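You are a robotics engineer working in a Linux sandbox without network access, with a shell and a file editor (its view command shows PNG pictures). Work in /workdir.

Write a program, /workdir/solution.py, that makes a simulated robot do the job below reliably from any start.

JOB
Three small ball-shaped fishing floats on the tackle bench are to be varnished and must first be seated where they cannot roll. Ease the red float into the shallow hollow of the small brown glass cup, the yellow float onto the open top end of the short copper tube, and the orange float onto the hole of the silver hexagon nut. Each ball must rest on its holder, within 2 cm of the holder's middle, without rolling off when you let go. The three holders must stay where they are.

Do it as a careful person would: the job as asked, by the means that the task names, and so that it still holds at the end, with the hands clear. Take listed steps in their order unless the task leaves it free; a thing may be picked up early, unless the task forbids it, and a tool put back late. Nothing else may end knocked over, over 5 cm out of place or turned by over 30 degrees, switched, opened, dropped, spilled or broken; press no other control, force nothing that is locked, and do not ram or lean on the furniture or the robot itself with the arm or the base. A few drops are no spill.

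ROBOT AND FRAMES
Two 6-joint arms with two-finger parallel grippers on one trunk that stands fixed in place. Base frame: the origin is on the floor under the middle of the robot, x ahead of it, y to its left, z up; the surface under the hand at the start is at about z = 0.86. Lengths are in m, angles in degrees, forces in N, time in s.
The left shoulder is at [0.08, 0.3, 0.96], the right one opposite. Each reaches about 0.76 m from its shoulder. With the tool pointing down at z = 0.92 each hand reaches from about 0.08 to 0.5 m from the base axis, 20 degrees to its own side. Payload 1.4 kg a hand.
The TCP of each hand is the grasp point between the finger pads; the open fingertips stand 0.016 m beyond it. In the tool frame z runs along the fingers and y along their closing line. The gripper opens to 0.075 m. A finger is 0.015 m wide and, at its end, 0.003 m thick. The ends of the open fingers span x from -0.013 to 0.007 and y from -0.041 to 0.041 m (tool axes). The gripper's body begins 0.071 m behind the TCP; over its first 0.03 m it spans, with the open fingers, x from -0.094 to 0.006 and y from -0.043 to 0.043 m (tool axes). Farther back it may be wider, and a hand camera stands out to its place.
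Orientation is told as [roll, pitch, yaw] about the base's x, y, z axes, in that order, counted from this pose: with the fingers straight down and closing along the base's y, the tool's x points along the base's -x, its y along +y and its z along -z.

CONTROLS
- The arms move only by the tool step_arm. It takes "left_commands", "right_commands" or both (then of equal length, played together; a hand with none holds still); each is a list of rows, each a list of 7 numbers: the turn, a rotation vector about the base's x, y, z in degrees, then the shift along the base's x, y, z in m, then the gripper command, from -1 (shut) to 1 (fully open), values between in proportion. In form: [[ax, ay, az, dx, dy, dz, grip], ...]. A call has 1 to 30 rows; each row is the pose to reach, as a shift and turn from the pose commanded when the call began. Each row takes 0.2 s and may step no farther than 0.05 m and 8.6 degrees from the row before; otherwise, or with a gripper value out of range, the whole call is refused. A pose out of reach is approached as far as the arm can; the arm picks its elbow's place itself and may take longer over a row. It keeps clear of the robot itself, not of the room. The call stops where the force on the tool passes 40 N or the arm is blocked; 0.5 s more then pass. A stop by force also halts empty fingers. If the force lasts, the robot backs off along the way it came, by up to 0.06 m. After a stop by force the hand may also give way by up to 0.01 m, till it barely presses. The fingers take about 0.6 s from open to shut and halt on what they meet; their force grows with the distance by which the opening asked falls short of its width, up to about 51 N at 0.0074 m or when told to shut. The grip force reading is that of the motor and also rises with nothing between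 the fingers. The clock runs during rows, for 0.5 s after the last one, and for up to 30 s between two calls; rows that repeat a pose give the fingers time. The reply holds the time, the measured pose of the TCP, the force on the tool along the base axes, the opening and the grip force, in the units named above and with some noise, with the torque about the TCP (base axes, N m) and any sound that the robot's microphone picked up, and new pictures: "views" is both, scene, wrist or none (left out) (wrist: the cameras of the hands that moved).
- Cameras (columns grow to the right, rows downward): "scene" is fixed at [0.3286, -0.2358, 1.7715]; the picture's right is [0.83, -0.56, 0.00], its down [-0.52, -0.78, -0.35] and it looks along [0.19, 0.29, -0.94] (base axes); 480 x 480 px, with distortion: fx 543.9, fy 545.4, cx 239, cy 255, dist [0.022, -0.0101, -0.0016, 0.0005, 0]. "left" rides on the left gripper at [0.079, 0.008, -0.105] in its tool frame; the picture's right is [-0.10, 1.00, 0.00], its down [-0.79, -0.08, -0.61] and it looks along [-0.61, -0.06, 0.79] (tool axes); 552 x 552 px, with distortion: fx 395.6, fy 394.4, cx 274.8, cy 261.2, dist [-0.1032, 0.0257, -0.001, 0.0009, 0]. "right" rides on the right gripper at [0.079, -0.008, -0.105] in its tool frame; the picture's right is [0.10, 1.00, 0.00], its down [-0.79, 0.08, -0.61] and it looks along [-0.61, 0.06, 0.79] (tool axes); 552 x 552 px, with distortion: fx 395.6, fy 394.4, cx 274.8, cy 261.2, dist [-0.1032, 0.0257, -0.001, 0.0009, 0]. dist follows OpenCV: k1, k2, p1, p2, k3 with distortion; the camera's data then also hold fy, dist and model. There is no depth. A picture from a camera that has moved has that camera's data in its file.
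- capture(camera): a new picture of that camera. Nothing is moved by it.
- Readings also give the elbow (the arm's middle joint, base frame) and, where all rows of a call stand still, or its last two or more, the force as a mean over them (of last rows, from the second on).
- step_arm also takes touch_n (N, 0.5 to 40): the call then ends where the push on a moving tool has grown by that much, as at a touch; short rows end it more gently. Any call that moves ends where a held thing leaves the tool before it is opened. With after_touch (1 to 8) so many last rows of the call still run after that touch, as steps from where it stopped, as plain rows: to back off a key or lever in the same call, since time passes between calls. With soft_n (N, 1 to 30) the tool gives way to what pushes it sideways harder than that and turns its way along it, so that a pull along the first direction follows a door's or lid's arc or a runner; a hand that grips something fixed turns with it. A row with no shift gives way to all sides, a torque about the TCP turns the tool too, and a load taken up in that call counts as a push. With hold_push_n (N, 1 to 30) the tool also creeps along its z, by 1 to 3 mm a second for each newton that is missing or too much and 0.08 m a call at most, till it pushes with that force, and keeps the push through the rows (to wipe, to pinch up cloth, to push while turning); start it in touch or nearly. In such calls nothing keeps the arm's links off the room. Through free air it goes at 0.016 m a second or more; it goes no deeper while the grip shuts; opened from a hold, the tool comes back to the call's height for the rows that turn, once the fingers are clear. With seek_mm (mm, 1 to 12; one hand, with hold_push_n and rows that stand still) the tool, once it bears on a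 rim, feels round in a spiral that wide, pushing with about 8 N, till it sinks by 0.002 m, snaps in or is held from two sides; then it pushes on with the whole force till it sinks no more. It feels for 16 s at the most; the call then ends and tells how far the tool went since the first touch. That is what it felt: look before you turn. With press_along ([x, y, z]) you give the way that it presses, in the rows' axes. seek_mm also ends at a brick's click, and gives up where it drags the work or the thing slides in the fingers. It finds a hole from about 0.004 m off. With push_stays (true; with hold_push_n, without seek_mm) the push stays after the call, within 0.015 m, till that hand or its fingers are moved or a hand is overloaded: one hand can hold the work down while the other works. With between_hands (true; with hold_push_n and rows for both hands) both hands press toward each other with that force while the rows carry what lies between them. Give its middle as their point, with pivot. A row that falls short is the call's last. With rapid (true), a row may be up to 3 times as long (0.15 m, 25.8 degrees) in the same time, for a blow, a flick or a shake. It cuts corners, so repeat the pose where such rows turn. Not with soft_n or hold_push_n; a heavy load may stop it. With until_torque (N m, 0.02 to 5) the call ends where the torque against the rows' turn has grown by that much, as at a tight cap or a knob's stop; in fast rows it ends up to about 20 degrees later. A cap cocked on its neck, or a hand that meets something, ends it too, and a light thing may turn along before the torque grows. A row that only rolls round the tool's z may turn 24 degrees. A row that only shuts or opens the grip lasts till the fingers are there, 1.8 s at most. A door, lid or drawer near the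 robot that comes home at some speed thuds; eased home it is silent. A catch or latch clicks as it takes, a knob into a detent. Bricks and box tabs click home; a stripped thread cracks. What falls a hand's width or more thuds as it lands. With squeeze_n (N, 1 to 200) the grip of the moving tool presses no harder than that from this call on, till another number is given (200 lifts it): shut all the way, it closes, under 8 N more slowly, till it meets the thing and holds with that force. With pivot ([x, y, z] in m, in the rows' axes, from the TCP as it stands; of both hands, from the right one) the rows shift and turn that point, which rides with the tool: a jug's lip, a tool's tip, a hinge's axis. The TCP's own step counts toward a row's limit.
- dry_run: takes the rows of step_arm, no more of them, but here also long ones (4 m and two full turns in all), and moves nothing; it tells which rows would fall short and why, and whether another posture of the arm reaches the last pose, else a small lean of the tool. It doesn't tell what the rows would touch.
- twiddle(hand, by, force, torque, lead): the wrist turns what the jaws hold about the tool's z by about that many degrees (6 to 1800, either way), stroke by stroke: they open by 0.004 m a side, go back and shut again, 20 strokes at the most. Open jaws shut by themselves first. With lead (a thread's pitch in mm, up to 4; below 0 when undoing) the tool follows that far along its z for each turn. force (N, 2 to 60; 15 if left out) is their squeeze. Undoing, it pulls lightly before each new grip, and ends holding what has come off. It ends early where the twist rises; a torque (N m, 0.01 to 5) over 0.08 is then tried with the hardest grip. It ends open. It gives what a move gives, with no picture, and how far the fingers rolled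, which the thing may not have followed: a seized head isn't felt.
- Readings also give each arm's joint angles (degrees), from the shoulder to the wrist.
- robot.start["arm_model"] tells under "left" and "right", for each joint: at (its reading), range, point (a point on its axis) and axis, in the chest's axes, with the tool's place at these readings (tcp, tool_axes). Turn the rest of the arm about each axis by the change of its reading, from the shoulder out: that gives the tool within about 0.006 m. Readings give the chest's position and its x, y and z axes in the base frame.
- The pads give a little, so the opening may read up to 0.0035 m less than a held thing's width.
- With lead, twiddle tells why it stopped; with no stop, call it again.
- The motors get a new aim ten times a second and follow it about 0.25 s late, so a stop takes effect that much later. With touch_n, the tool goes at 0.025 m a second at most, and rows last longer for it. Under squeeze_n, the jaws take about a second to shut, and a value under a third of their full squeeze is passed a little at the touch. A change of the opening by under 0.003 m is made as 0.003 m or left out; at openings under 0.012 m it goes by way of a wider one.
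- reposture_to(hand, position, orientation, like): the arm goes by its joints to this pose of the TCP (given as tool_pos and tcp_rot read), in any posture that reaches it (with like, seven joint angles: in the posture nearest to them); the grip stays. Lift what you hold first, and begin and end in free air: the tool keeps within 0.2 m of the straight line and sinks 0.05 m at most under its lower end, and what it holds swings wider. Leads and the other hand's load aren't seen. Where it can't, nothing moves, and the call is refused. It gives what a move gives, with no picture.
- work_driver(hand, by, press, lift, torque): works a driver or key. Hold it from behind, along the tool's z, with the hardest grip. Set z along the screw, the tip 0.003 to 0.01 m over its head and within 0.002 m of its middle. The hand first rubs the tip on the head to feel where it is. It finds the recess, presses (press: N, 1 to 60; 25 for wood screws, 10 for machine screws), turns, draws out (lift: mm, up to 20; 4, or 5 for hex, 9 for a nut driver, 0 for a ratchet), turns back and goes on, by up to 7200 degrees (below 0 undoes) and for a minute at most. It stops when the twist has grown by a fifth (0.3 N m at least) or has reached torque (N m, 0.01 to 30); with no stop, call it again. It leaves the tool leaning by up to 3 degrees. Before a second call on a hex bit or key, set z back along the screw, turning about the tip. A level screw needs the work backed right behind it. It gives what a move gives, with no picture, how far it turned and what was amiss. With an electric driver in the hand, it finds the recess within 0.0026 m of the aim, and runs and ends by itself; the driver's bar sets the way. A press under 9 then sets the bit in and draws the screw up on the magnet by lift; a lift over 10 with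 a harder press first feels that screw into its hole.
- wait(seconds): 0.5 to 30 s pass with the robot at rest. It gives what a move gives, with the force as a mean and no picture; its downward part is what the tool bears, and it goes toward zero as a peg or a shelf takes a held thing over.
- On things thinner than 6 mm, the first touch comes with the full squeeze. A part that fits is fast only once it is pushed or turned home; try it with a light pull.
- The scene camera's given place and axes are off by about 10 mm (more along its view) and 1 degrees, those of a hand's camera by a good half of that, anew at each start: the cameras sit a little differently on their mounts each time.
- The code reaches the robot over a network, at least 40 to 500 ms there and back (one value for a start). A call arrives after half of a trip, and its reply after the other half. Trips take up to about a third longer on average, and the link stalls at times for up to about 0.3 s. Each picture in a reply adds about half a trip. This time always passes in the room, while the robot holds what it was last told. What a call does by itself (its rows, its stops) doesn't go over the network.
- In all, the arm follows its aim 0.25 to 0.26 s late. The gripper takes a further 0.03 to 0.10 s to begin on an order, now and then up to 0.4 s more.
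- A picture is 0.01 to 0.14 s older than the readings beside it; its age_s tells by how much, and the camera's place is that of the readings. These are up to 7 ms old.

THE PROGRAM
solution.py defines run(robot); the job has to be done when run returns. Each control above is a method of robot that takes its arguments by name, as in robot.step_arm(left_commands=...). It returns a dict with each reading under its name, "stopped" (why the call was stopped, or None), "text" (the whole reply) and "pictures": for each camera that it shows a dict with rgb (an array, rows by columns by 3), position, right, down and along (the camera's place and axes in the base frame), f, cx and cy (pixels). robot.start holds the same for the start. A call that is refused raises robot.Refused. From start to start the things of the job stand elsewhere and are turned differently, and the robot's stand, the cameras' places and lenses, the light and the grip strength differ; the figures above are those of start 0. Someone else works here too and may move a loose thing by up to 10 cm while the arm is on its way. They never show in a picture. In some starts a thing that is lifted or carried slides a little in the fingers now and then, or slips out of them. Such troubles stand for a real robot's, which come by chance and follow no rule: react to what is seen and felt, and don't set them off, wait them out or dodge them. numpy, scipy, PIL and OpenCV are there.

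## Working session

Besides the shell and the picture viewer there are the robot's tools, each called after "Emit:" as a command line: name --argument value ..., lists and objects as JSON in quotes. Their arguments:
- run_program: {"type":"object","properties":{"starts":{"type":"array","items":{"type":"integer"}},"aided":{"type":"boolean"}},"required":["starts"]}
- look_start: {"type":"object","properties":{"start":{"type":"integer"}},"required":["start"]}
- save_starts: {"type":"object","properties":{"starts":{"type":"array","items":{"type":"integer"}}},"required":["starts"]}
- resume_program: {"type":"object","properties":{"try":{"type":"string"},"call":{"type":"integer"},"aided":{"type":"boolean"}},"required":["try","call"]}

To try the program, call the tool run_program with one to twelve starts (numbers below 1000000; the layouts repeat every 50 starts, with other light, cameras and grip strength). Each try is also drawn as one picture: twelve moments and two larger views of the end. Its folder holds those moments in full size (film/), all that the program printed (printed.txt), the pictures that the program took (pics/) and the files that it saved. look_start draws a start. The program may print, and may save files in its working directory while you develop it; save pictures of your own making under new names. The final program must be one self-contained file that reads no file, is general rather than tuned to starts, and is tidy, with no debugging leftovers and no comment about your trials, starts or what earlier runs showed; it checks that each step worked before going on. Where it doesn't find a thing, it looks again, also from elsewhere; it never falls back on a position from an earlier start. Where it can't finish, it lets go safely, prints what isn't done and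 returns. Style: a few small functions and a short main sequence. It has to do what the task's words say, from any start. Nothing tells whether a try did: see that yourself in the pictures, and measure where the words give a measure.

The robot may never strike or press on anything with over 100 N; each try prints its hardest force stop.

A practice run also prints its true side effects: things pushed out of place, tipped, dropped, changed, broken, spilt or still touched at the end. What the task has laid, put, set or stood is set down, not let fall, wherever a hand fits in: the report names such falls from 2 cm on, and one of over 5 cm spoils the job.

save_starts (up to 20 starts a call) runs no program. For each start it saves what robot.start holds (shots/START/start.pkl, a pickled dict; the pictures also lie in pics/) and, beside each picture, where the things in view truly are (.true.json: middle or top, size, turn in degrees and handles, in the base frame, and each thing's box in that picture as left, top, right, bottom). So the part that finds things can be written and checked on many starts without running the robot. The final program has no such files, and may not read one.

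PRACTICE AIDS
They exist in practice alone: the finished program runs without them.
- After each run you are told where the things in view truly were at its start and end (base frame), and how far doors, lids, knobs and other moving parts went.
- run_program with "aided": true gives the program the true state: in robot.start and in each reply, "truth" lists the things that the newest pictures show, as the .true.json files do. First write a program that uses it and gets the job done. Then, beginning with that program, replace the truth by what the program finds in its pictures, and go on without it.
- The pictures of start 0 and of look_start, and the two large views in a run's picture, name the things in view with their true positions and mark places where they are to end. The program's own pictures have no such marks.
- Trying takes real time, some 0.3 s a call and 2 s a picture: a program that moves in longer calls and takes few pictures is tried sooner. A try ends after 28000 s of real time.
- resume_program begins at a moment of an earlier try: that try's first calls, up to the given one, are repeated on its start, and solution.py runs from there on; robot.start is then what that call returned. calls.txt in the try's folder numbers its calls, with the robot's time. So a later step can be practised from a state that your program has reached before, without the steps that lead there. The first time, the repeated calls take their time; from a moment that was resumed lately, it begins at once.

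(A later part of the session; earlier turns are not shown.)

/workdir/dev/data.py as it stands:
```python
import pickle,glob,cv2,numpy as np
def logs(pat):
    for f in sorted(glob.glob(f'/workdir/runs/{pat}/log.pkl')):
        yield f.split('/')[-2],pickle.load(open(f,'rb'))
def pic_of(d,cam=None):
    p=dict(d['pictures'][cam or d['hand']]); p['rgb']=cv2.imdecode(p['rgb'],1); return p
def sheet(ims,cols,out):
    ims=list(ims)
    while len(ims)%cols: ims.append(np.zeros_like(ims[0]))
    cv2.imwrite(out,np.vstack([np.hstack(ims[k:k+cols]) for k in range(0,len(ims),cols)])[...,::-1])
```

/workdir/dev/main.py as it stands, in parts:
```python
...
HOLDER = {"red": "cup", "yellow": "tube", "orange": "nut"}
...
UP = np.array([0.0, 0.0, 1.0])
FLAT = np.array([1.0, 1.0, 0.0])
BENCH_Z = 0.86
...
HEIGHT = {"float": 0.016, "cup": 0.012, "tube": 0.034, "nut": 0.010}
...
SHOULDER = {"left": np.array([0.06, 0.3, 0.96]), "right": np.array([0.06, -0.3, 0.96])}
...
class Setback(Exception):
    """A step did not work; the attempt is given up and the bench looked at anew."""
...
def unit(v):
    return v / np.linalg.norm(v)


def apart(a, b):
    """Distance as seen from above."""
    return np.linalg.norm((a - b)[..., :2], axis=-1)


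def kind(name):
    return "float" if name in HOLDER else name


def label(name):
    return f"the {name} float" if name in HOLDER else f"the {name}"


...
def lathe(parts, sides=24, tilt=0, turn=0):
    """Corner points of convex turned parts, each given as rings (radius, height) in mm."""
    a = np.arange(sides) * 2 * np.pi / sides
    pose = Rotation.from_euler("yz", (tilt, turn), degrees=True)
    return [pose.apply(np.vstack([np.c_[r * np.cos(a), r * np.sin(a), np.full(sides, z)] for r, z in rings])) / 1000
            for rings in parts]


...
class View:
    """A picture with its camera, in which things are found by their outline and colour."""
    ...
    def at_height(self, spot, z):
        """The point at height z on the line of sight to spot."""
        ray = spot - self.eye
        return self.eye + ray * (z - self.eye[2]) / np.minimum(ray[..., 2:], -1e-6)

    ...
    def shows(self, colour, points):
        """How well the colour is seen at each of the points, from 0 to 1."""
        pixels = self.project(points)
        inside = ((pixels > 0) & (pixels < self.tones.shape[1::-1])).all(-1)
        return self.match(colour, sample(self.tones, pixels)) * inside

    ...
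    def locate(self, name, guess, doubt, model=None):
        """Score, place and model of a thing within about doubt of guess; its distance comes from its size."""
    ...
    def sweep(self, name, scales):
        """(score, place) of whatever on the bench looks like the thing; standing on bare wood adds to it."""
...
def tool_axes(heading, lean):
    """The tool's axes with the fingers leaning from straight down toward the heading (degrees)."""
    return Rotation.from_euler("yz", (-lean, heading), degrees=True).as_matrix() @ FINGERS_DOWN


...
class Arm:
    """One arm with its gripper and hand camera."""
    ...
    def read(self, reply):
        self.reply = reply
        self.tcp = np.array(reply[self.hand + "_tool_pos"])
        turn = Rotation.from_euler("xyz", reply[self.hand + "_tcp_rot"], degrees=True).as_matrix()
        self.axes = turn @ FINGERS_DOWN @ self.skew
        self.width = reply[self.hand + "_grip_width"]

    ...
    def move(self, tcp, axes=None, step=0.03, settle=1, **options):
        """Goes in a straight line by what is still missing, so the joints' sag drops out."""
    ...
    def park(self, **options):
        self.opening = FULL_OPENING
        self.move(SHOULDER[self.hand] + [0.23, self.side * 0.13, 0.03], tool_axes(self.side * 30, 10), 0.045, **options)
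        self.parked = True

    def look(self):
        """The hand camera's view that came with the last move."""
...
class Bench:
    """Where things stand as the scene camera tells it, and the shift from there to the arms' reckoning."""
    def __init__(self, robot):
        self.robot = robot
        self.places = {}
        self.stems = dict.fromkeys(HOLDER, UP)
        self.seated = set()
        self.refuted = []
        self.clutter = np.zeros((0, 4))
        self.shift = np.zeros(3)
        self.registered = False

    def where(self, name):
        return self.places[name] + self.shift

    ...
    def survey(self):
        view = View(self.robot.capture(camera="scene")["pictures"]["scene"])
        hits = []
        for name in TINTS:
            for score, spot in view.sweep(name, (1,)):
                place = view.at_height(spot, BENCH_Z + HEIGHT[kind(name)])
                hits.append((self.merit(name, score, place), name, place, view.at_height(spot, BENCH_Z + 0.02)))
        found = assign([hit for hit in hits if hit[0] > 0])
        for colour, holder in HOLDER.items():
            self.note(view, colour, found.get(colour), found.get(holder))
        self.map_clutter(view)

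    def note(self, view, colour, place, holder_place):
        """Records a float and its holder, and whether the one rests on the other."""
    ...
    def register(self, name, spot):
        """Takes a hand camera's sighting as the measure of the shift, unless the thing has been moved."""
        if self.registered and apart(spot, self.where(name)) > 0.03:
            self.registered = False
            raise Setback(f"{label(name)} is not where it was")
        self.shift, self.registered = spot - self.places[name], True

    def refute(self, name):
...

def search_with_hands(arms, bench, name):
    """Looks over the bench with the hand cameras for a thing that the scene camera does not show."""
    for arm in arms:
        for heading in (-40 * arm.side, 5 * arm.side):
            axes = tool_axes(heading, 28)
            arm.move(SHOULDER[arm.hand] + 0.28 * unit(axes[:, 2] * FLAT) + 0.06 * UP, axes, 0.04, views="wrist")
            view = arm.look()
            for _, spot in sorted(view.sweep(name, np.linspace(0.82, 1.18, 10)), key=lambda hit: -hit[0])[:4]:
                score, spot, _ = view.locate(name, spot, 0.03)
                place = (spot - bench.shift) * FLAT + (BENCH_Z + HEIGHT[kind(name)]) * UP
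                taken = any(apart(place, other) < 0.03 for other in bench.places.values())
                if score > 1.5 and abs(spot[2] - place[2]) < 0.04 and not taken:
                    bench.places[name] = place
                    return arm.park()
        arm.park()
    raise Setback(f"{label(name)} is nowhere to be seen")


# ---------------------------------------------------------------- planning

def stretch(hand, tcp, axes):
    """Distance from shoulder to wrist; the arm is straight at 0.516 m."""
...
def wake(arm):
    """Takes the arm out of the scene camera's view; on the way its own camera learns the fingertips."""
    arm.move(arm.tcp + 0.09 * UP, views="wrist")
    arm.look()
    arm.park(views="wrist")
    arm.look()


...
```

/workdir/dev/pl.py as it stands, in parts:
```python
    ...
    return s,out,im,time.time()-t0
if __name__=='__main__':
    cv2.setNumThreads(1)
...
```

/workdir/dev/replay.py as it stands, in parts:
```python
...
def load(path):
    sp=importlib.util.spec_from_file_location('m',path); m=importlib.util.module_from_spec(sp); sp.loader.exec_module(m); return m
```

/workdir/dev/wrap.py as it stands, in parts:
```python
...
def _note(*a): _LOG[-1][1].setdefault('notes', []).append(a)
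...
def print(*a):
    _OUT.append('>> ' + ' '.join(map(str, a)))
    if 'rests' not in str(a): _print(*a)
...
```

```bash
cd /workdir && export OMP_NUM_THREADS=1 OPENBLAS_NUM_THREADS=1 && cat > dev/sd.py <<'E'
import sys,numpy as np
sys.path.insert(0,'/workdir/dev')
from data import logs
np.set_printoptions(precision=1,suppress=True,linewidth=220)
for pat in sys.argv[1:]:
  for name,L in logs(pat):
    for i,(tag,d) in enumerate(L):
        if 'set_down/let_go' in tag:
            h=d['hand']; p=L[i-1][1]; tcp=np.array(p[h+'_tool_pos'])
            def bob(d):
                t=min((t for t in d['truth'] if t['name']=='bobber'),key=lambda t:np.linalg.norm(np.array(t['centre'])-tcp)); return t['centre'],t['tilt']
            print(name,i,tag,'miss',(tcp-p['state']['aim'])*1000,'F',p[h+'_wrist_force'],'held',bob(p),'creep',(np.array(d[h+'_tool_pos'])-tcp)*1000,'end',bob(d),bob(L[i+1][1]))
E
python dev/sd.py '018_*'
```

```text
018_start102 58 withdraw/set_down/let_go/set_fingers miss [-0.1 -0.4 -0. ] F [-4.0, 3.5, -0.1] held ([0.411, -0.013, 0.876], 1) creep [0.3 0.5 0.1] end ([0.411, -0.013, 0.876], 0) ([0.411, -0.013, 0.876], 0)
018_start102 97 set_down/let_go/set_fingers miss [0.4 1.1 2. ] F [-4.3, -1.8, -0.5] held ([0.429, -0.032, 0.876], 0) creep [ 1.5  0.8 -0.3] end ([0.429, -0.032, 0.876], 0) ([0.429, -0.032, 0.876], 0)
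018_start111 26 withdraw/set_down/let_go/set_fingers miss [ 0.3 -0.3 -0. ] F [-2.8, 3.6, 0.3] held ([0.427, -0.004, 0.877], 1) creep [ 0.3 -0.2  0.4] end ([0.427, -0.004, 0.876], 0) ([0.427, -0.004, 0.876], 0)
018_start111 67 withdraw/set_down/let_go/set_fingers miss [0.9 0.2 1. ] F [-3.1, 2.3, -0.6] held ([0.483, 0.097, 0.877], 0) creep [0.5 0.  0.1] end ([0.484, 0.097, 0.876], 0) ([0.484, 0.097, 0.876], 0)
018_start111 107 set_down/let_go/set_fingers miss [ 0.8 -0.1 -0.2] F [-3.6, -2.6, -0.2] held ([0.431, -0.001, 0.877], 0) creep [1.4 1.  0.6] end ([0.431, -0.002, 0.876], 0) ([0.431, -0.002, 0.876], 0)
018_start112 53 withdraw/set_down/let_go/set_fingers miss [ 0.6 -0.4  2. ] F [-3.7, 1.3, -0.7] held ([0.515, 0.062, 0.878], 4) creep [ 1.  -0.7  0.8] end ([0.516, 0.061, 0.876], 0) ([0.516, 0.061, 0.876], 0)
018_start112 94 set_down/let_go/set_fingers miss [0.7 0.8 2. ] F [-3.0, -2.2, -0.7] held ([0.449, -0.047, 0.877], 1) creep [ 0.5 -0.1 -0.3] end ([0.449, -0.047, 0.876], 0) ([0.449, -0.047, 0.876], 0)
018_start115 51 withdraw/set_down/let_go/set_fingers miss [-0.  -1.5  1.3] F [-2.4, 1.6, 0.6] held ([0.504, -0.026, 0.877], 1) creep [0.3 1.  0.2] end ([0.504, -0.026, 0.876], 0) ([0.504, -0.026, 0.876], 0)
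018_start115 91 set_down/let_go/set_fingers miss [0.2 0.6 1.9] F [-4.2, -2.7, 0.5] held ([0.426, -0.027, 0.876], 1) creep [-0.1 -0.2  0.1] end ([0.426, -0.027, 0.876], 0) ([0.426, -0.027, 0.876], 0)
```

```bash
cd /workdir/dev && export OMP_NUM_THREADS=1 OPENBLAS_NUM_THREADS=1 && python - <<'E'
from data import *
ims=[]
for name,L in logs('018_*'):
    for i,(tag,d) in enumerate(L):
        if tag=='search_with_hands' and name[-3:] in('102','111'):
            im=pic_of(d)['rgb'].copy(); cv2.putText(im,f'{name[-3:]} {i}',(5,25),0,0.8,(255,255,255),2); ims.append(im)
sheet(ims[:6],3,'v.png')
E
```

```text
(no output)
```

View /workdir/dev/v.png

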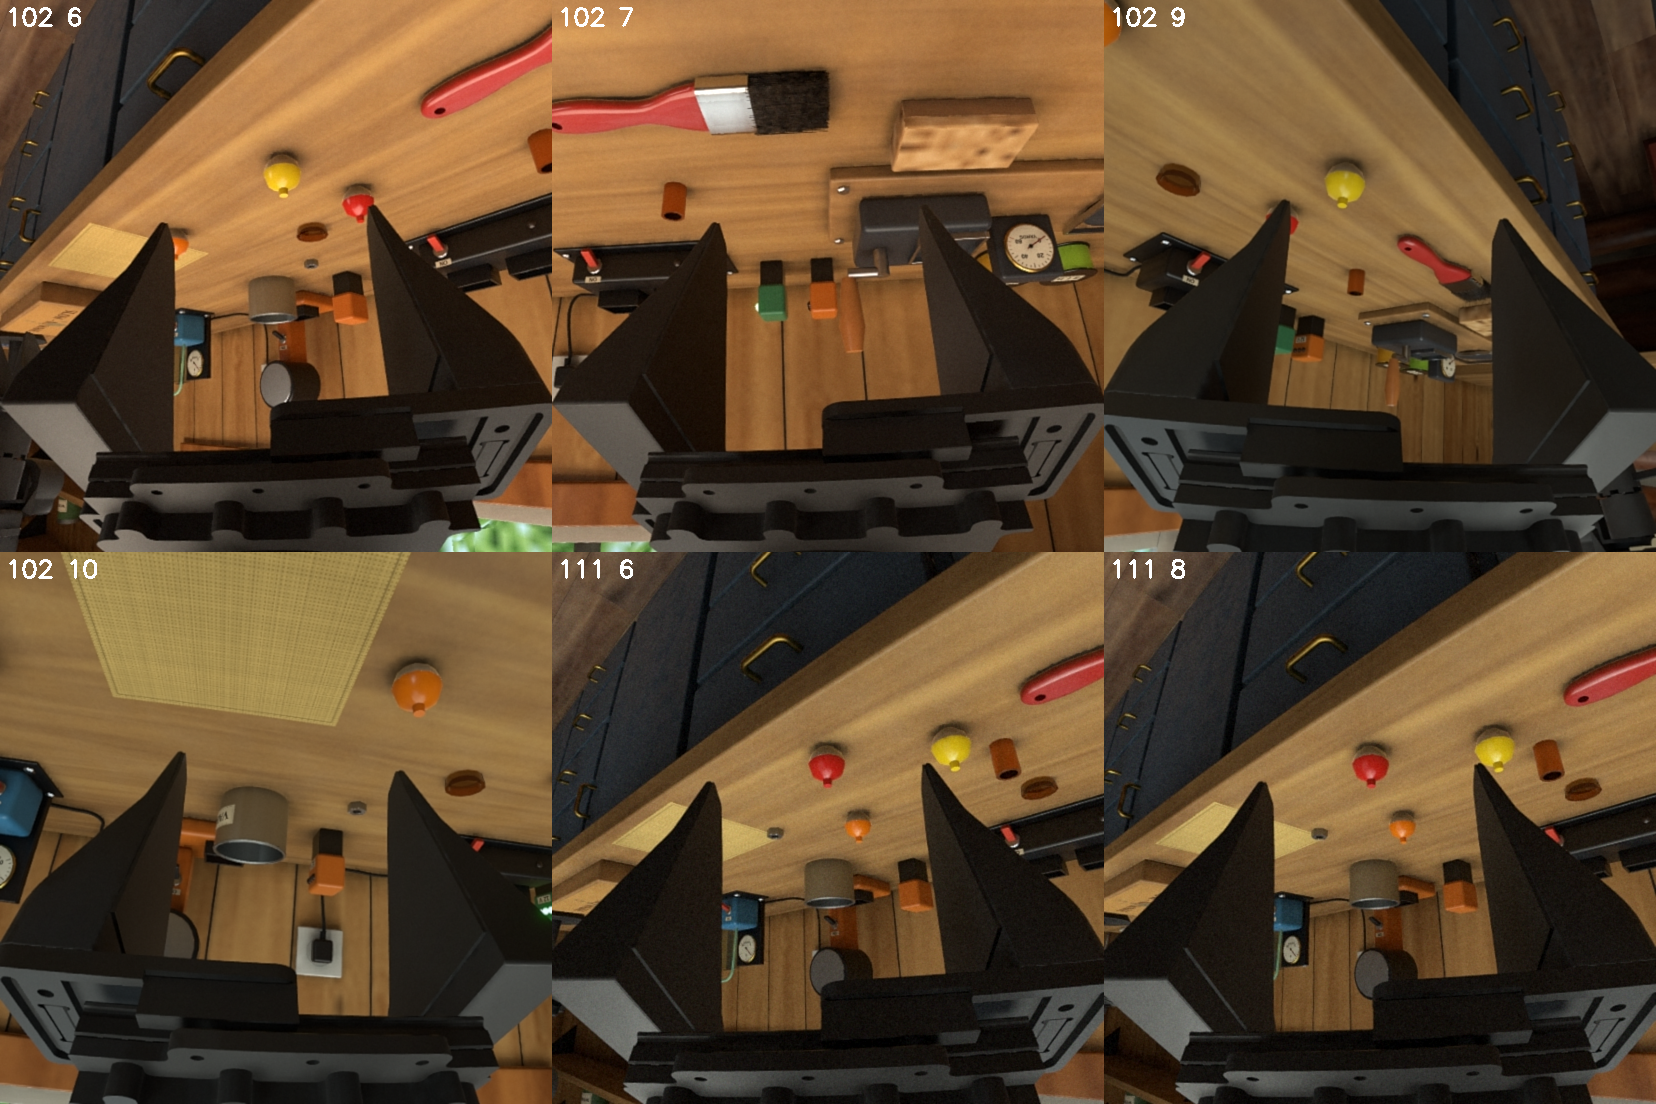

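```bash
cd /workdir/dev && python - <<'E'
s=open('main.py').read()
def rep(a,b):
    global s
    assert s.count(a)==1,(a,s.count(a)); s=s.replace(a,b)
rep('''        self.seated = set()
''','''        self.seated, self.rough = set(), set()
''')
rep('''        for colour, holder in HOLDER.items():
            self.note(''','''        self.rough -= found.keys()
        for colour, holder in HOLDER.items():
            self.note(''')
rep('''        """Takes a hand camera's sighting as the measure of the shift, unless the thing has been moved."""
        if self.registered and apart(spot, self.where(name)) > 0.03:
            self.registered = False
            raise Setback(f"{label(name)} is not where it was")
        self.shift, self.registered = spot - self.places[name], True
''','''        """A close sighting mends a roughly known place, tells that a thing was moved, or measures the shift."""
        if name in self.rough:
            self.places[name] = self.places[name] + (spot - self.where(name)) * FLAT
        elif self.registered and apart(spot, self.where(name)) > 0.03:
            self.registered = False
            raise Setback(f"{label(name)} is not where it was")
        else:
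            self.shift, self.registered = spot - self.places[name], True
''')
rep('''        for heading in (-40 * arm.side, 5 * arm.side):
            axes = tool_axes(heading, 28)
            arm.move(SHOULDER[arm.hand] + 0.28 * unit(axes[:, 2] * FLAT) + 0.06 * UP, axes, 0.04, views="wrist")
''','''        for heading in (-45, -20, 10):
            axes = tool_axes(heading * arm.side, 32)
            arm.move(SHOULDER[arm.hand] + 0.29 * unit(axes[:, 2] * FLAT) + 0.13 * UP, axes, 0.04, views="wrist")
''')
rep('''                    bench.places[name] = place
''','''                    bench.places[name] = place
                    bench.rough.add(name)
''')
open('main.py','w').write(s)
E
cat > x_search.py <<'E'


# ---- practice-only: take the search pictures
def _run(robot):
    arms, bench = [Arm(robot, hand) for hand in SHOULDER], Bench(robot)
    for arm in arms: wake(arm)
    bench.survey()
    for arm in arms:
        for heading in (-45, -20, 10):
            axes = tool_axes(heading * arm.side, 32)
            arm.move(SHOULDER[arm.hand] + 0.29 * unit(axes[:, 2] * FLAT) + 0.13 * UP, axes, 0.04, views="wrist")
            v = arm.look(); _note('view', v.eye.copy(), v.axes.copy())
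        arm.park()
E
cd /workdir && cat dev/main.py dev/wrap.py dev/x_search.py > solution.py
```

```text
(no output)
```

Emit:
run_program --starts '[103,108,110,116,119]' --aided true

```text
start 103: the program ran to its end; ended at 30 s after 13 calls; force stops 0; side effects: none; picture: runs/019_start103/film.png
truly, at the start (base frame, m): bobber middle [0.451, 0.014, 0.876], turned 16.0 degrees; copper coupler middle [0.707, 0.195, 0.877], turned -59.0 degrees; bobber middle [0.57, 0.056, 0.876], turned -122.0 degrees; caster cup middle [0.664, -0.086, 0.866], turned 159.0 degrees; bobber middle [0.575, -0.142, 0.876], turned -61.0 degrees; hex nut middle [0.697, -0.171, 0.865], turned -23.0 degrees; paint brush middle [0.48, 0.266, 0.868], turned 90.0 degrees; reel cloth middle [0.52, -0.36, 0.86], its own corners [[0.613, -0.457, 0.86], [0.606, -0.257, 0.86], [0.427, -0.263, 0.86], [0.434, -0.463, 0.86]], 100% lying open; sanding block middle [0.52, 0.486, 0.875], turned 90.0 degrees; middle top tackle chest drawer middle [0.665, 0.305, 0.702], slid to 0.0 (shut 0.0, open 0.385); varnish tin middle [0.73, -0.274, 0.895], turned 0.0 degrees; spooler crank middle [0.72, 0.366, 0.977], turned to 0.0 degrees (shut 0.0, open 360.0); right top tackle chest drawer middle [0.664, -0.109, 0.703], slid to 0.0 (shut 0.0, open 0.385); dock sign middle [0.52, -0.73, 0.88], turned -90.0 degrees
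truly, at the end (base frame, m): bobber middle [0.451, 0.014, 0.876], turned 16.0 degrees; copper coupler middle [0.707, 0.195, 0.877], turned -59.0 degrees; bobber middle [0.57, 0.056, 0.876], turned -122.0 degrees; caster cup middle [0.664, -0.086, 0.866], turned 159.0 degrees; bobber middle [0.575, -0.142, 0.876], turned -61.0 degrees; hex nut middle [0.697, -0.171, 0.865], turned -23.0 degrees; sanding block middle [0.52, 0.486, 0.875], turned 90.0 degrees; paint brush middle [0.48, 0.266, 0.868], turned 90.0 degrees; reel cloth middle [0.52, -0.36, 0.86], its own corners [[0.613, -0.457, 0.86], [0.606, -0.257, 0.86], [0.427, -0.263, 0.86], [0.434, -0.463, 0.86]], 100% lying open; reel spool middle [0.52, 0.64, 0.878], turned -90.0 degrees; dock sign middle [0.52, -0.73, 0.88], turned -90.0 degrees; reel spool middle [0.52, 0.73, 0.878], turned -90.0 degrees; spooler crank middle [0.72, 0.366, 0.977], turned to 0.0 degrees (shut 0.0, open 360.0)
truly, parts that move: middle top tackle chest drawer slides from 0 (shut) to 385 (open) mm: 0 at the start, 0 to 0 on the way, 0 at the end; spooler crank turns from 0 (shut) to 360 (open) degrees: 0 at the start, 0 to 0 on the way, 0 at the end; right top tackle chest drawer slides from 0 (shut) to 385 (open) mm: 0 at the start, 0 to 0 on the way, 0 at the end

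start 108: the program ran to its end; ended at 28 s after 13 calls; force stops 0; side effects: none; picture: runs/019_start108/film.png
truly, at the start (base frame, m): bobber middle [0.504, 0.032, 0.876], turned 46.0 degrees; copper coupler middle [0.519, 0.259, 0.877], turned 130.0 degrees; bobber middle [0.351, -0.088, 0.876], turned 96.0 degrees; caster cup middle [0.416, -0.001, 0.866], turned -96.0 degrees; bobber middle [0.456, -0.105, 0.876], turned 155.0 degrees; hex nut middle [0.545, -0.273, 0.865], turned -55.0 degrees; paint brush middle [0.332, 0.18, 0.868], turned 90.0 degrees; reel cloth middle [0.42, -0.41, 0.86], its own corners [[0.513, -0.507, 0.86], [0.506, -0.307, 0.86], [0.327, -0.313, 0.86], [0.334, -0.513, 0.86]], 100% lying open; sanding block middle [0.372, 0.4, 0.875], turned 90.0 degrees; varnish tin middle [0.582, -0.36, 0.895], turned 0.0 degrees; spooler crank middle [0.62, 0.316, 0.977], turned to 0.0 degrees (shut 0.0, open 360.0); dock lamp switch middle [0.697, -0.46, 0.938], turned to -0.0 degrees (shut 0.0, open 50.0); dock lamp middle [0.723, -0.431, 1.0], turned -90.0 degrees; battery pack middle [0.77, -0.24, 0.905], turned 0.0 degrees; charger switch middle [0.7, -0.04, 0.879], turned to -0.0 degrees (shut 0.0, open 50.0)
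truly, at the end (base frame, m): bobber middle [0.504, 0.032, 0.876], turned 46.0 degrees; copper coupler middle [0.519, 0.259, 0.877], turned 130.0 degrees; bobber middle [0.351, -0.088, 0.876], turned 96.0 degrees; caster cup middle [0.416, -0.001, 0.866], turned -96.0 degrees; bobber middle [0.456, -0.105, 0.876], turned 155.0 degrees; hex nut middle [0.545, -0.273, 0.865], turned -55.0 degrees; sanding block middle [0.372, 0.4, 0.875], turned 90.0 degrees; reel cloth middle [0.42, -0.41, 0.86], its own corners [[0.513, -0.507, 0.86], [0.506, -0.307, 0.86], [0.327, -0.313, 0.86], [0.334, -0.513, 0.86]], 100% lying open; reel spool middle [0.42, 0.59, 0.878], turned -90.0 degrees; paint brush middle [0.332, 0.18, 0.868], turned 90.0 degrees; varnish tin middle [0.582, -0.36, 0.895], turned 0.0 degrees; spooler crank middle [0.62, 0.316, 0.977], turned to 0.0 degrees (shut 0.0, open 360.0); dock sign middle [0.42, -0.78, 0.88], turned -90.0 degrees; dock lamp switch middle [0.697, -0.46, 0.938], turned to -0.0 degrees (shut 0.0, open 50.0); dock lamp middle [0.723, -0.431, 1.0], turned -90.0 degrees
truly, parts that move: spooler crank turns from 0 (shut) to 360 (open) degrees: 0 at the start, 0 to 0 on the way, 0 at the end; dock lamp switch turns from 0 (shut) to 50 (open) degrees: -0 at the start, -0 to -0 on the way, -0 at the end; charger switch turns from 0 (shut) to 50 (open) degrees: -0 at the start, -0 to -0 on the way, -0 at the end; middle top tackle chest drawer slides from 0 (shut) to 385 (open) mm: 0 at the start, 0 to 0 on the way, 0 at the end

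start 110: the program ran to its end; ended at 31 s after 13 calls; force stops 0; side effects: none; picture: runs/019_start110/film.png
truly, at the start (base frame, m): bobber middle [0.447, 0.044, 0.876], turned -99.0 degrees; copper coupler middle [0.674, 0.299, 0.877], turned 145.0 degrees; bobber middle [0.447, -0.133, 0.876], turned 61.0 degrees; caster cup middle [0.572, 0.027, 0.866], turned 23.0 degrees; bobber middle [0.408, -0.235, 0.876], turned 10.0 degrees; hex nut middle [0.498, -0.178, 0.865], turned 161.0 degrees; reel cloth middle [0.42, -0.36, 0.86], its own corners [[0.513, -0.457, 0.86], [0.506, -0.257, 0.86], [0.327, -0.263, 0.86], [0.334, -0.463, 0.86]], 100% lying open; paint brush middle [0.434, 0.23, 0.868], turned 90.0 degrees; sanding block middle [0.474, 0.45, 0.875], turned 90.0 degrees; varnish tin middle [0.684, -0.31, 0.895], turned 0.0 degrees; right top tackle chest drawer middle [0.564, -0.109, 0.703], slid to 0.0 (shut 0.0, open 0.385); middle top tackle chest drawer middle [0.565, 0.305, 0.702], slid to 0.0 (shut 0.0, open 0.385); spooler crank middle [0.62, 0.366, 0.977], turned to 0.0 degrees (shut 0.0, open 360.0); battery pack middle [0.77, -0.19, 0.905], turned 0.0 degrees; charger switch middle [0.7, 0.01, 0.879], turned to -0.0 degrees (shut 0.0, open 50.0); right second tackle chest drawer middle [0.564, -0.109, 0.518], slid to 0.0 (shut 0.0, open 0.385)
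truly, at the end (base frame, m): bobber middle [0.447, 0.044, 0.876], turned -99.0 degrees; copper coupler middle [0.674, 0.299, 0.877], turned 145.0 degrees; bobber middle [0.447, -0.133, 0.876], turned 61.0 degrees; caster cup middle [0.572, 0.027, 0.866], turned 23.0 degrees; bobber middle [0.408, -0.235, 0.876], turned 10.0 degrees; hex nut middle [0.498, -0.178, 0.865], turned 161.0 degrees; reel cloth middle [0.42, -0.36, 0.86], its own corners [[0.513, -0.457, 0.86], [0.506, -0.257, 0.86], [0.327, -0.263, 0.86], [0.334, -0.463, 0.86]], 100% lying open; sanding block middle [0.474, 0.45, 0.875], turned 90.0 degrees; paint brush middle [0.434, 0.23, 0.868], turned 90.0 degrees; reel spool middle [0.42, 0.64, 0.878], turned -90.0 degrees; spooler crank middle [0.62, 0.366, 0.977], turned to 0.0 degrees (shut 0.0, open 360.0); dock sign middle [0.42, -0.73, 0.88], turned -90.0 degrees; middle top tackle chest drawer middle [0.565, 0.305, 0.702], slid to 0.0 (shut 0.0, open 0.385); varnish tin middle [0.684, -0.31, 0.895], turned 0.0 degrees; aerator switch middle [0.66, -0.625, 0.891], turned to -0.0 degrees (shut 0.0, open 50.0)
truly, parts that move: right top tackle chest drawer slides from 0 (shut) to 385 (open) mm: 0 at the start, 0 to 0 on the way, 0 at the end; middle top tackle chest drawer slides from 0 (shut) to 385 (open) mm: 0 at the start, 0 to 0 on the way, 0 at the end; spooler crank turns from 0 (shut) to 360 (open) degrees: 0 at the start, 0 to 0 on the way, 0 at the end; charger switch turns from 0 (shut) to 50 (open) degrees: -0 at the start, -0 to -0 on the way, -0 at the end; right second tackle chest drawer slides from 0 (shut) to 385 (open) mm: 0 at the start, 0 to 0 on the way, 0 at the end; aerator switch turns from 0 (shut) to 50 (open) degrees: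 -0 at the start, -0 to -0 on the way, -0 at the end

start 116: the program ran to its end; ended at 30 s after 13 calls; force stops 0; side effects: none; picture: runs/019_start116/film.png
truly, at the start (base frame, m): bobber middle [0.485, 0.074, 0.876], turned -26.0 degrees; copper coupler middle [0.72, 0.186, 0.877], turned 86.0 degrees; bobber middle [0.482, -0.117, 0.876], turned 94.0 degrees; caster cup middle [0.71, -0.039, 0.866], turned 116.0 degrees; bobber middle [0.482, -0.21, 0.876], turned -157.0 degrees; hex nut middle [0.594, -0.045, 0.865], turned -103.0 degrees; paint brush middle [0.48, 0.294, 0.868], turned 90.0 degrees; reel cloth middle [0.52, -0.36, 0.86], its own corners [[0.613, -0.457, 0.86], [0.606, -0.257, 0.86], [0.427, -0.263, 0.86], [0.434, -0.463, 0.86]], 100% lying open; sanding block middle [0.52, 0.514, 0.875], turned 90.0 degrees; middle top tackle chest drawer middle [0.665, 0.305, 0.702], slid to 0.0 (shut 0.0, open 0.385); varnish tin middle [0.73, -0.246, 0.895], turned 0.0 degrees; spooler crank middle [0.72, 0.366, 0.977], turned to 0.0 degrees (shut 0.0, open 360.0); right top tackle chest drawer middle [0.664, -0.109, 0.703], slid to 0.0 (shut 0.0, open 0.385); dock sign middle [0.52, -0.73, 0.88], turned -90.0 degrees
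truly, at the end (base frame, m): bobber middle [0.485, 0.074, 0.876], turned -26.0 degrees; copper coupler middle [0.72, 0.186, 0.877], turned 86.0 degrees; bobber middle [0.482, -0.117, 0.876], turned 94.0 degrees; caster cup middle [0.71, -0.039, 0.866], turned 116.0 degrees; bobber middle [0.482, -0.21, 0.876], turned -157.0 degrees; hex nut middle [0.594, -0.045, 0.865], turned -103.0 degrees; paint brush middle [0.48, 0.294, 0.868], turned 90.0 degrees; sanding block middle [0.52, 0.514, 0.875], turned 90.0 degrees; reel cloth middle [0.52, -0.36, 0.86], its own corners [[0.613, -0.457, 0.86], [0.606, -0.257, 0.86], [0.427, -0.263, 0.86], [0.434, -0.463, 0.86]], 100% lying open; reel spool middle [0.52, 0.64, 0.878], turned -90.0 degrees; reel spool middle [0.52, 0.73, 0.878], turned -90.0 degrees; dock sign middle [0.52, -0.73, 0.88], turned -90.0 degrees; spooler crank middle [0.72, 0.366, 0.977], turned to 0.0 degrees (shut 0.0, open 360.0)
truly, parts that move: middle top tackle chest drawer slides from 0 (shut) to 385 (open) mm: 0 at the start, 0 to 0 on the way, 0 at the end; spooler crank turns from 0 (shut) to 360 (open) degrees: 0 at the start, 0 to 0 on the way, 0 at the end; right top tackle chest drawer slides from 0 (shut) to 385 (open) mm: 0 at the start, 0 to 0 on the way, 0 at the end; dock lamp switch turns from 0 (shut) to 50 (open) degrees: -0 at the start, -0 to -0 on the way, -0 at the end

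start 119: the program ran to its end; ended at 28 s after 13 calls; force stops 0; side effects: none; picture: runs/019_start119/film.png
truly, at the start (base frame, m): bobber middle [0.423, 0.077, 0.876], turned 13.0 degrees; copper coupler middle [0.537, 0.329, 0.877], turned -125.0 degrees; bobber middle [0.501, 0.147, 0.876], turned 82.0 degrees; caster cup middle [0.615, 0.183, 0.866], turned -163.0 degrees; bobber middle [0.449, 0.017, 0.876], turned -118.0 degrees; hex nut middle [0.563, 0.069, 0.865], turned 53.0 degrees; paint brush middle [0.43, 0.341, 0.868], turned 90.0 degrees; reel cloth middle [0.47, -0.31, 0.86], its own corners [[0.563, -0.407, 0.86], [0.556, -0.207, 0.86], [0.377, -0.213, 0.86], [0.384, -0.413, 0.86]], 100% lying open; sanding block middle [0.47, 0.561, 0.875], turned 90.0 degrees; middle top tackle chest drawer middle [0.615, 0.355, 0.702], slid to 0.0 (shut 0.0, open 0.385); spooler crank middle [0.67, 0.416, 0.977], turned to 0.0 degrees (shut 0.0, open 360.0); right top tackle chest drawer middle [0.614, -0.059, 0.703], slid to 0.0 (shut 0.0, open 0.385); reel spool middle [0.47, 0.69, 0.878], turned -90.0 degrees; charger switch middle [0.75, 0.06, 0.879], turned to -0.0 degrees (shut 0.0, open 50.0); middle second tackle chest drawer middle [0.615, 0.355, 0.517], slid to 0.0 (shut 0.0, open 0.385)
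truly, at the end (base frame, m): bobber middle [0.423, 0.077, 0.876], turned 13.0 degrees; copper coupler middle [0.537, 0.329, 0.877], turned -125.0 degrees; bobber middle [0.501, 0.147, 0.876], turned 82.0 degrees; caster cup middle [0.615, 0.183, 0.866], turned -163.0 degrees; bobber middle [0.449, 0.017, 0.876], turned -118.0 degrees; hex nut middle [0.563, 0.069, 0.865], turned 53.0 degrees; paint brush middle [0.43, 0.341, 0.868], turned 90.0 degrees; sanding block middle [0.47, 0.561, 0.875], turned 90.0 degrees; reel cloth middle [0.47, -0.31, 0.86], its own corners [[0.563, -0.407, 0.86], [0.556, -0.207, 0.86], [0.377, -0.213, 0.86], [0.384, -0.413, 0.86]], 100% lying open; dock sign middle [0.47, -0.68, 0.88], turned -90.0 degrees; reel spool middle [0.47, 0.69, 0.878], turned -90.0 degrees; spooler crank middle [0.67, 0.416, 0.977], turned to 0.0 degrees (shut 0.0, open 360.0); reel spool middle [0.47, 0.78, 0.878], turned -90.0 degrees
truly, parts that move: middle top tackle chest drawer slides from 0 (shut) to 385 (open) mm: 0 at the start, 0 to 0 on the way, 0 at the end; spooler crank turns from 0 (shut) to 360 (open) degrees: 0 at the start, 0 to 0 on the way, 0 at the end; right top tackle chest drawer slides from 0 (shut) to 385 (open) mm: 0 at the start, 0 to 0 on the way, 0 at the end; charger switch turns from 0 (shut) to 50 (open) degrees: -0 at the start, -0 to -0 on the way, -0 at the end; middle second tackle chest drawer slides from 0 (shut) to 385 (open) mm: 0 at the start, 0 to 0 on the way, 0 at the end
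```

```bash
cd /workdir/dev && export OMP_NUM_THREADS=1 OPENBLAS_NUM_THREADS=1 && cat > srch.py <<'E'
import sys,time,re,ast,pickle,numpy as np
from data import *
import main as M
from multiprocessing import Pool
np.set_printoptions(precision=0,suppress=True,linewidth=220)
def job(a):
    name,L=a; out=[]
    sv=[l for l in open(f'/workdir/runs/{name}/out.txt') if 'survey' in l][0]
    P={k:np.array(v) for k,v in ast.literal_eval(sv[sv.index('{'):sv.index('}')+1]).items()}
    T={}
    for tag,d in L:
        for t in d.get('truth',[]):
            if t['name'] in('bobber','caster cup','copper coupler','hex nut'):
                c=np.array(t['centre']); n=min(P,key=lambda n:M.apart(P[n],c)); T[n]=np.r_[c[:2],P[n][2]]
    for i,(tag,d) in enumerate(L):
        n=[x for x in d.get('notes',[]) if x[0]=='view']
        if not n: continue
        v=M.View(pic_of(d)); v.eye,v.axes=n[0][1:]
        for th in M.TINTS:
            t=time.time()
            for s0,spot in sorted(v.sweep(th,np.linspace(0.85,1.15,7)),key=lambda h:-h[0])[:3]:
                sc,sp,_=v.locate(th,v.at_height(spot,T[th][2]),0.045)
                out.append((name,i,th,s0,sc,sp,v.at_height(sp,T[th][2]),T[th],v.shows('bare',sp+M.lathe([[(33,0)]])[0]).mean(),time.time()-t,min(M.apart(v.at_height(sp,T[th][2]),T[o]) for o in T if o!=th)))
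    return out
if __name__=='__main__':
    R=sum(Pool(2).map(job,list(logs('019_*'))),[]); pickle.dump(R,open('srch.pkl','wb'))
E
time timeout 560 python srch.py; cat > srch2.py <<'E'
import pickle,numpy as np
import main as M
R=pickle.load(open('srch.pkl','rb'))
for th in M.TINTS:
    good=[r for r in R if r[2]==th and M.apart(r[6],r[7])<0.07 and r[4]>1.2]; bad=[r for r in R if r[2]==th and M.apart(r[6],r[7])>=0.07]
    e=lambda f:np.percentile([M.apart(f(r),r[7])*1000 for r in good],[50,90,100]).round(0)
    print(th,len(good),'size',e(lambda r:r[5]),'plane',e(lambda r:r[6]),'avg',e(lambda r:(r[5]+r[6])/2))
    print('  best per start',{n[-3:]:round(float(max(r[4]+0.8*r[8] for r in good if r[0]==n)),2) for n in sorted({r[0] for r in good})},'true pct',np.percentile([r[4]+0.8*r[8] for r in good],[10,50]).round(2))
    print('  false',[(r[0][-3:],r[1],round(float(r[4]),2),round(float(r[4]+0.8*r[8]),2),r[6][:2].round(2).tolist(),round(float(r[10]),2)) for r in sorted(bad,key=lambda r:-r[4]-0.8*r[8])[:5]])
print(np.mean([r[9] for r in R]))
E
python srch2.py
```

```text
red 55 size [17. 23. 40.] plane [22. 51. 70.] avg [18. 37. 55.]
  best per start {'103': 2.41, '108': 2.77, '110': 2.92, '116': 2.95, '119': 2.97} true pct [2.33 2.45]
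  false [('116', 7, 1.4, 2.14, [0.43, -0.07], 0.15), ('116', 7, 1.4, 2.13, [0.43, -0.07], 0.15), ('108', 10, 0.78, 1.58, [0.41, 0.47], 0.24), ('119', 8, 0.76, 1.56, [0.59, 0.2], 0.03), ('108', 7, 0.73, 1.53, [0.57, -0.29], 0.03)]
yellow 60 size [15. 23. 29.] plane [19. 38. 45.] avg [18. 30. 35.]
  best per start {'103': 2.76, '108': 2.55, '110': 2.86, '116': 2.77, '119': 2.93} true pct [2.46 2.65]
  false [('119', 8, 0.82, 1.62, [0.59, 0.2], 0.03), ('119', 8, 0.76, 1.56, [0.59, 0.2], 0.03), ('110', 8, 1.25, 1.51, [0.43, 0.26], 0.24), ('108', 12, 0.66, 1.46, [0.55, -0.27], 0.01), ('116', 8, 0.98, 1.45, [0.78, 0.31], 0.14)]
orange 37 size [15. 22. 33.] plane [20. 35. 35.] avg [21. 26. 28.]
  best per start {'103': 2.4, '108': 2.73, '110': 2.08, '116': 2.66, '119': 2.7} true pct [2.14 2.57]
  false [('108', 11, 1.4, 2.2, [0.41, 0.01], 0.01), ('108', 10, 1.39, 2.19, [0.4, 0.0], 0.02), ('119', 8, 1.19, 1.99, [0.59, 0.2], 0.03), ('110', 10, 1.16, 1.96, [0.52, -0.01], 0.06), ('110', 10, 1.15, 1.95, [0.52, -0.01], 0.06)]
cup 60 size [13. 27. 35.] plane [22. 62. 70.] avg [17. 43. 51.]
  best per start {'103': 3.33, '108': 3.58, '110': 3.64, '116': 3.38, '119': 3.78} true pct [2.95 3.3 ]
  false [('119', 10, 2.18, 2.96, [0.56, 0.13], 0.06), ('119', 10, 2.19, 2.95, [0.56, 0.13], 0.06), ('119', 10, 2.18, 2.95, [0.56, 0.13], 0.06), ('116', 7, 1.9, 2.7, [0.62, 0.01], 0.06), ('116', 7, 1.89, 2.69, [0.62, 0.01], 0.06)]
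tube 32 size [11. 29. 32.] plane [13. 51. 65.] avg [12. 38. 47.]
  best per start {'103': 3.38, '108': 3.42, '110': 3.69, '116': 3.33, '119': 3.65} true pct [3.03 3.38]
  false [('119', 10, 2.37, 3.06, [0.49, 0.26], 0.11), ('119', 10, 2.36, 3.05, [0.49, 0.26], 0.11), ('119', 10, 2.36, 3.05, [0.49, 0.26], 0.11), ('103', 10, 2.51, 3.01, [0.65, 0.15], 0.12), ('103', 10, 2.51, 2.99, [0.65, 0.15], 0.12)]
nut 50 size [19. 37. 45.] plane [30. 52. 53.] avg [27. 41. 49.]
  best per start {'103': 2.86, '108': 3.06, '110': 3.1, '116': 2.87, '119': 3.04} true pct [2.43 2.8 ]
  false [('116', 7, 1.6, 2.4, [0.53, -0.0], 0.09), ('116', 7, 1.6, 2.4, [0.53, -0.0], 0.09), ('116', 7, 1.6, 2.4, [0.53, -0.0], 0.09), ('116', 12, 1.36, 2.07, [0.76, -0.28], 0.24), ('116', 12, 1.36, 2.07, [0.76, -0.28], 0.24)]
3.177628907892439
real	5m44.849s
user	10m7.922s
sys	0m11.658s
```

```bash
cd /workdir/dev && python - <<'E'
s=open('main.py').read()
a=s.index('def search_with_hands'); b=s.index('# ---------------------------------------------------------------- planning')
s=s[:a]+'''def search_with_hands(arms, bench, name):
    """Looks over the bench with the hand cameras for a thing that the scene camera does not show."""
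    z = BENCH_Z + HEIGHT[kind(name)]
    for arm in arms:
        for heading in (-45, -20, 10):
            axes = tool_axes(heading * arm.side, 32)
            arm.move(SHOULDER[arm.hand] + 0.29 * unit(axes[:, 2] * FLAT) + 0.13 * UP, axes, 0.04, views="wrist")
            view = arm.look()
            for _, spot in sorted(view.sweep(name, np.linspace(0.85, 1.15, 7)), key=lambda hit: -hit[0])[:3]:
                score, spot, _ = view.locate(name, view.at_height(spot, z), 0.045)
                place = (spot - bench.shift) * FLAT + z * UP
                taken = any(apart(place, other) < 0.03 for other in bench.places.values())
                if score > 1.5 and abs(spot[2] - z) < 0.045 and not taken:
                    bench.places[name] = place
                    bench.rough.add(name)
                    return arm.park()
        arm.park()
    raise Setback(f"{label(name)} is nowhere to be seen")


'''+s[b:]
open('main.py','w').write(s)
E
cat > x_blind.py <<'E'


# ---- practice-only: the scene camera never shows the red float, the tube or the nut
_assign = assign
def assign(hits):
    return {n: p for n, p in _assign(hits).items() if n not in ('red', 'tube', 'nut')}
E
cd /workdir && cat dev/main.py dev/wrap.py dev/x_blind.py > solution.py
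```

```text
(no output)
```

Emit:
run_program --starts '[102,111,118]' --aided true

```text
start 102: the program ran to its end; ended at 384 s after 131 calls; force stops 0; side effects: none; picture: runs/020_start102/film.png
truly, at the start (base frame, m): bobber middle [0.412, -0.013, 0.876], turned -110.0 degrees; copper coupler middle [0.564, 0.179, 0.877], turned 173.0 degrees; bobber middle [0.516, 0.002, 0.876], turned 141.0 degrees; caster cup middle [0.557, -0.097, 0.866], turned 81.0 degrees; bobber middle [0.425, -0.22, 0.876], turned -5.0 degrees; hex nut middle [0.658, -0.183, 0.865], turned 58.0 degrees; reel cloth middle [0.42, -0.36, 0.86], its own corners [[0.513, -0.457, 0.86], [0.506, -0.257, 0.86], [0.327, -0.263, 0.86], [0.334, -0.463, 0.86]], 100% lying open; paint brush middle [0.441, 0.23, 0.868], turned 90.0 degrees; sanding block middle [0.481, 0.45, 0.875], turned 90.0 degrees; spooler crank middle [0.62, 0.366, 0.977], turned to 0.0 degrees (shut 0.0, open 360.0); varnish tin middle [0.691, -0.31, 0.895], turned 0.0 degrees; battery pack middle [0.77, -0.19, 0.905], turned 0.0 degrees; middle second tackle chest drawer middle [0.565, 0.305, 0.517], slid to 0.0 (shut 0.0, open 0.385); charger switch middle [0.7, 0.01, 0.879], turned to -0.0 degrees (shut 0.0, open 50.0); battery pack middle [0.82, 0.33, 0.905], turned 0.0 degrees; battery pack middle [0.82, 0.25, 0.905], turned 0.0 degrees
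truly, at the end (base frame, m): bobber middle [0.566, 0.179, 0.91], turned -81.0 degrees; copper coupler middle [0.564, 0.179, 0.877], turned 173.0 degrees; bobber middle [0.557, -0.097, 0.888], turned -168.0 degrees; caster cup middle [0.557, -0.097, 0.866], turned 81.0 degrees; bobber middle [0.661, -0.182, 0.886], turned -5.0 degrees; hex nut middle [0.658, -0.183, 0.865], turned 58.0 degrees; reel cloth middle [0.42, -0.36, 0.86], its own corners [[0.513, -0.457, 0.86], [0.506, -0.257, 0.86], [0.327, -0.263, 0.86], [0.334, -0.463, 0.86]], 100% lying open; sanding block middle [0.481, 0.45, 0.875], turned 90.0 degrees; paint brush middle [0.441, 0.23, 0.868], turned 90.0 degrees; spooler crank middle [0.62, 0.366, 0.977], turned to 0.0 degrees (shut 0.0, open 360.0); dock sign middle [0.42, -0.73, 0.88], turned -90.0 degrees; aerator switch middle [0.66, -0.625, 0.891], turned to -0.0 degrees (shut 0.0, open 50.0); varnish tin middle [0.691, -0.31, 0.895], turned 0.0 degrees
truly, parts that move: spooler crank turns from 0 (shut) to 360 (open) degrees: 0 at the start, 0 to 0 on the way, 0 at the end; middle second tackle chest drawer slides from 0 (shut) to 385 (open) mm: 0 at the start, 0 to 0 on the way, 0 at the end; charger switch turns from 0 (shut) to 50 (open) degrees: -0 at the start, -0 to -0 on the way, -0 at the end; right second tackle chest drawer slides from 0 (shut) to 385 (open) mm: 0 at the start, 0 to 0 on the way, 0 at the end; middle top tackle chest drawer slides from 0 (shut) to 385 (open) mm: 0 at the start, 0 to 0 on the way, 0 at the end; aerator switch turns from 0 (shut) to 50 (open) degrees: -0 at the start, -0 to -0 on the way, -0 at the end; right top tackle chest drawer slides from 0 (shut) to 385 (open) mm: 0 at the start, 0 to 0 on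 the way, 0 at the end; dock lamp switch turns from 0 (shut) to 50 (open) degrees: -0 at the start, -0 to -0 on the way, -0 at the end
Setback: the right hand's camera does not see the cup

start 111: the program ran to its end; ended at 198 s after 73 calls; force stops 0; side effects: none; picture: runs/020_start111/film.png
truly, at the start (base frame, m): bobber middle [0.482, 0.096, 0.876], turned 97.0 degrees; copper coupler middle [0.539, 0.126, 0.877], turned 23.0 degrees; bobber middle [0.426, -0.005, 0.876], turned -79.0 degrees; caster cup middle [0.656, 0.13, 0.866], turned 139.0 degrees; bobber middle [0.569, -0.077, 0.876], turned 15.0 degrees; hex nut middle [0.53, -0.195, 0.865], turned -11.0 degrees; paint brush middle [0.47, 0.28, 0.868], turned 90.0 degrees; reel cloth middle [0.47, -0.31, 0.86], its own corners [[0.563, -0.407, 0.86], [0.556, -0.207, 0.86], [0.377, -0.213, 0.86], [0.384, -0.413, 0.86]], 100% lying open; sanding block middle [0.51, 0.5, 0.875], turned 90.0 degrees; middle top tackle chest drawer middle [0.615, 0.355, 0.702], slid to 0.0 (shut 0.0, open 0.385); varnish tin middle [0.72, -0.26, 0.895], turned 0.0 degrees; right top tackle chest drawer middle [0.614, -0.059, 0.703], slid to 0.0 (shut 0.0, open 0.385); charger switch middle [0.75, 0.06, 0.879], turned to -0.0 degrees (shut 0.0, open 50.0); middle second tackle chest drawer middle [0.615, 0.355, 0.517], slid to 0.0 (shut 0.0, open 0.385); dock lamp switch middle [0.835, -0.36, 0.938], turned to -0.0 degrees (shut 0.0, open 50.0)
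truly, at the end (base frame, m): bobber middle [0.538, 0.126, 0.91], turned 101.0 degrees; copper coupler middle [0.539, 0.126, 0.877], turned 23.0 degrees; bobber middle [0.657, 0.129, 0.888], turned -53.0 degrees; caster cup middle [0.656, 0.13, 0.866], turned 139.0 degrees; bobber middle [0.532, -0.192, 0.886], turned 21.0 degrees; hex nut middle [0.53, -0.195, 0.865], turned -11.0 degrees; paint brush middle [0.47, 0.28, 0.868], turned 90.0 degrees; reel cloth middle [0.47, -0.31, 0.86], its own corners [[0.563, -0.407, 0.86], [0.556, -0.207, 0.86], [0.377, -0.213, 0.86], [0.384, -0.413, 0.86]], 100% lying open; dock sign middle [0.47, -0.68, 0.88], turned -90.0 degrees; middle top tackle chest drawer middle [0.615, 0.355, 0.702], slid to 0.0 (shut 0.0, open 0.385)
truly, parts that move: middle top tackle chest drawer slides from 0 (shut) to 385 (open) mm: 0 at the start, 0 to 0 on the way, 0 at the end; right top tackle chest drawer slides from 0 (shut) to 385 (open) mm: 0 at the start, 0 to 0 on the way, 0 at the end; charger switch turns from 0 (shut) to 50 (open) degrees: -0 at the start, -0 to -0 on the way, -0 at the end; middle second tackle chest drawer slides from 0 (shut) to 385 (open) mm: 0 at the start, 0 to 0 on the way, 0 at the end; dock lamp switch turns from 0 (shut) to 50 (open) degrees: -0 at the start, -0 to -0 on the way, -0 at the end; spooler crank turns from 0 (shut) to 360 (open) degrees: 0 at the start, 0 to 0 on the way, 0 at the end; right second tackle chest drawer slides from 0 (shut) to 385 (open) mm: 0 at the start, 0 to 0 on the way, 0 at the end; aerator switch turns from 0 (shut) to 50 (open) degrees: -0 at the start, -0 to -0 on the way, -0 at the end

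start 118: the program ran to its end; ended at 575 s after 200 calls; force stops 0; side effects: none; picture: runs/020_start118/film.png
truly, at the start (base frame, m): bobber middle [0.496, 0.003, 0.876], turned -108.0 degrees; copper coupler middle [0.482, 0.232, 0.877], turned 95.0 degrees; bobber middle [0.568, -0.145, 0.876], turned -116.0 degrees; caster cup middle [0.697, -0.102, 0.866], turned -156.0 degrees; bobber middle [0.446, -0.083, 0.876], turned -53.0 degrees; hex nut middle [0.697, -0.165, 0.865], turned -99.0 degrees; reel cloth middle [0.47, -0.36, 0.86], its own corners [[0.563, -0.457, 0.86], [0.556, -0.257, 0.86], [0.377, -0.263, 0.86], [0.384, -0.463, 0.86]], 100% lying open; paint brush middle [0.393, 0.23, 0.868], turned 90.0 degrees; sanding block middle [0.433, 0.45, 0.875], turned 90.0 degrees; varnish tin middle [0.643, -0.31, 0.895], turned 0.0 degrees; right top tackle chest drawer middle [0.614, -0.109, 0.703], slid to 0.0 (shut 0.0, open 0.385); middle top tackle chest drawer middle [0.615, 0.305, 0.702], slid to 0.0 (shut 0.0, open 0.385); spooler crank middle [0.67, 0.366, 0.977], turned to 0.0 degrees (shut 0.0, open 360.0); dock lamp middle [0.784, -0.381, 1.0], turned -90.0 degrees; battery pack middle [0.82, -0.19, 0.905], turned 0.0 degrees
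truly, at the end (base frame, m): bobber middle [0.482, 0.233, 0.91], turned -71.0 degrees; bobber middle [0.696, -0.101, 0.888], turned -76.0 degrees; caster cup middle [0.697, -0.102, 0.866], turned -156.0 degrees; bobber middle [0.476, 0.022, 0.876], turned 20.0 degrees; hex nut middle [0.697, -0.165, 0.865], turned -99.0 degrees; sanding block middle [0.433, 0.45, 0.875], turned 90.0 degrees; reel cloth middle [0.47, -0.36, 0.86], its own corners [[0.563, -0.457, 0.86], [0.556, -0.257, 0.86], [0.377, -0.263, 0.86], [0.384, -0.463, 0.86]], 100% lying open; paint brush middle [0.393, 0.23, 0.868], turned 90.0 degrees; dock sign middle [0.47, -0.73, 0.88], turned -90.0 degrees; spooler crank middle [0.67, 0.366, 0.977], turned to 0.0 degrees (shut 0.0, open 360.0); varnish tin middle [0.643, -0.31, 0.895], turned 0.0 degrees
truly, parts that move: right top tackle chest drawer slides from 0 (shut) to 385 (open) mm: 0 at the start, 0 to 0 on the way, 0 at the end; middle top tackle chest drawer slides from 0 (shut) to 385 (open) mm: 0 at the start, 0 to 0 on the way, 0 at the end; spooler crank turns from 0 (shut) to 360 (open) degrees: 0 at the start, 0 to 0 on the way, 0 at the end; charger switch turns from 0 (shut) to 50 (open) degrees: -0 at the start, -0 to -0 on the way, -0 at the end; dock lamp switch turns from 0 (shut) to 50 (open) degrees: -0 at the start, -0 to -0 on the way, -0 at the end; right second tackle chest drawer slides from 0 (shut) to 385 (open) mm: 0 at the start, 0 to 0 on the way, 0 at the end
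Setback: the right hand's camera does not see the red float
Setback: the left hand's camera does not see the nut
The orange float is NOT seated on the nut.
```

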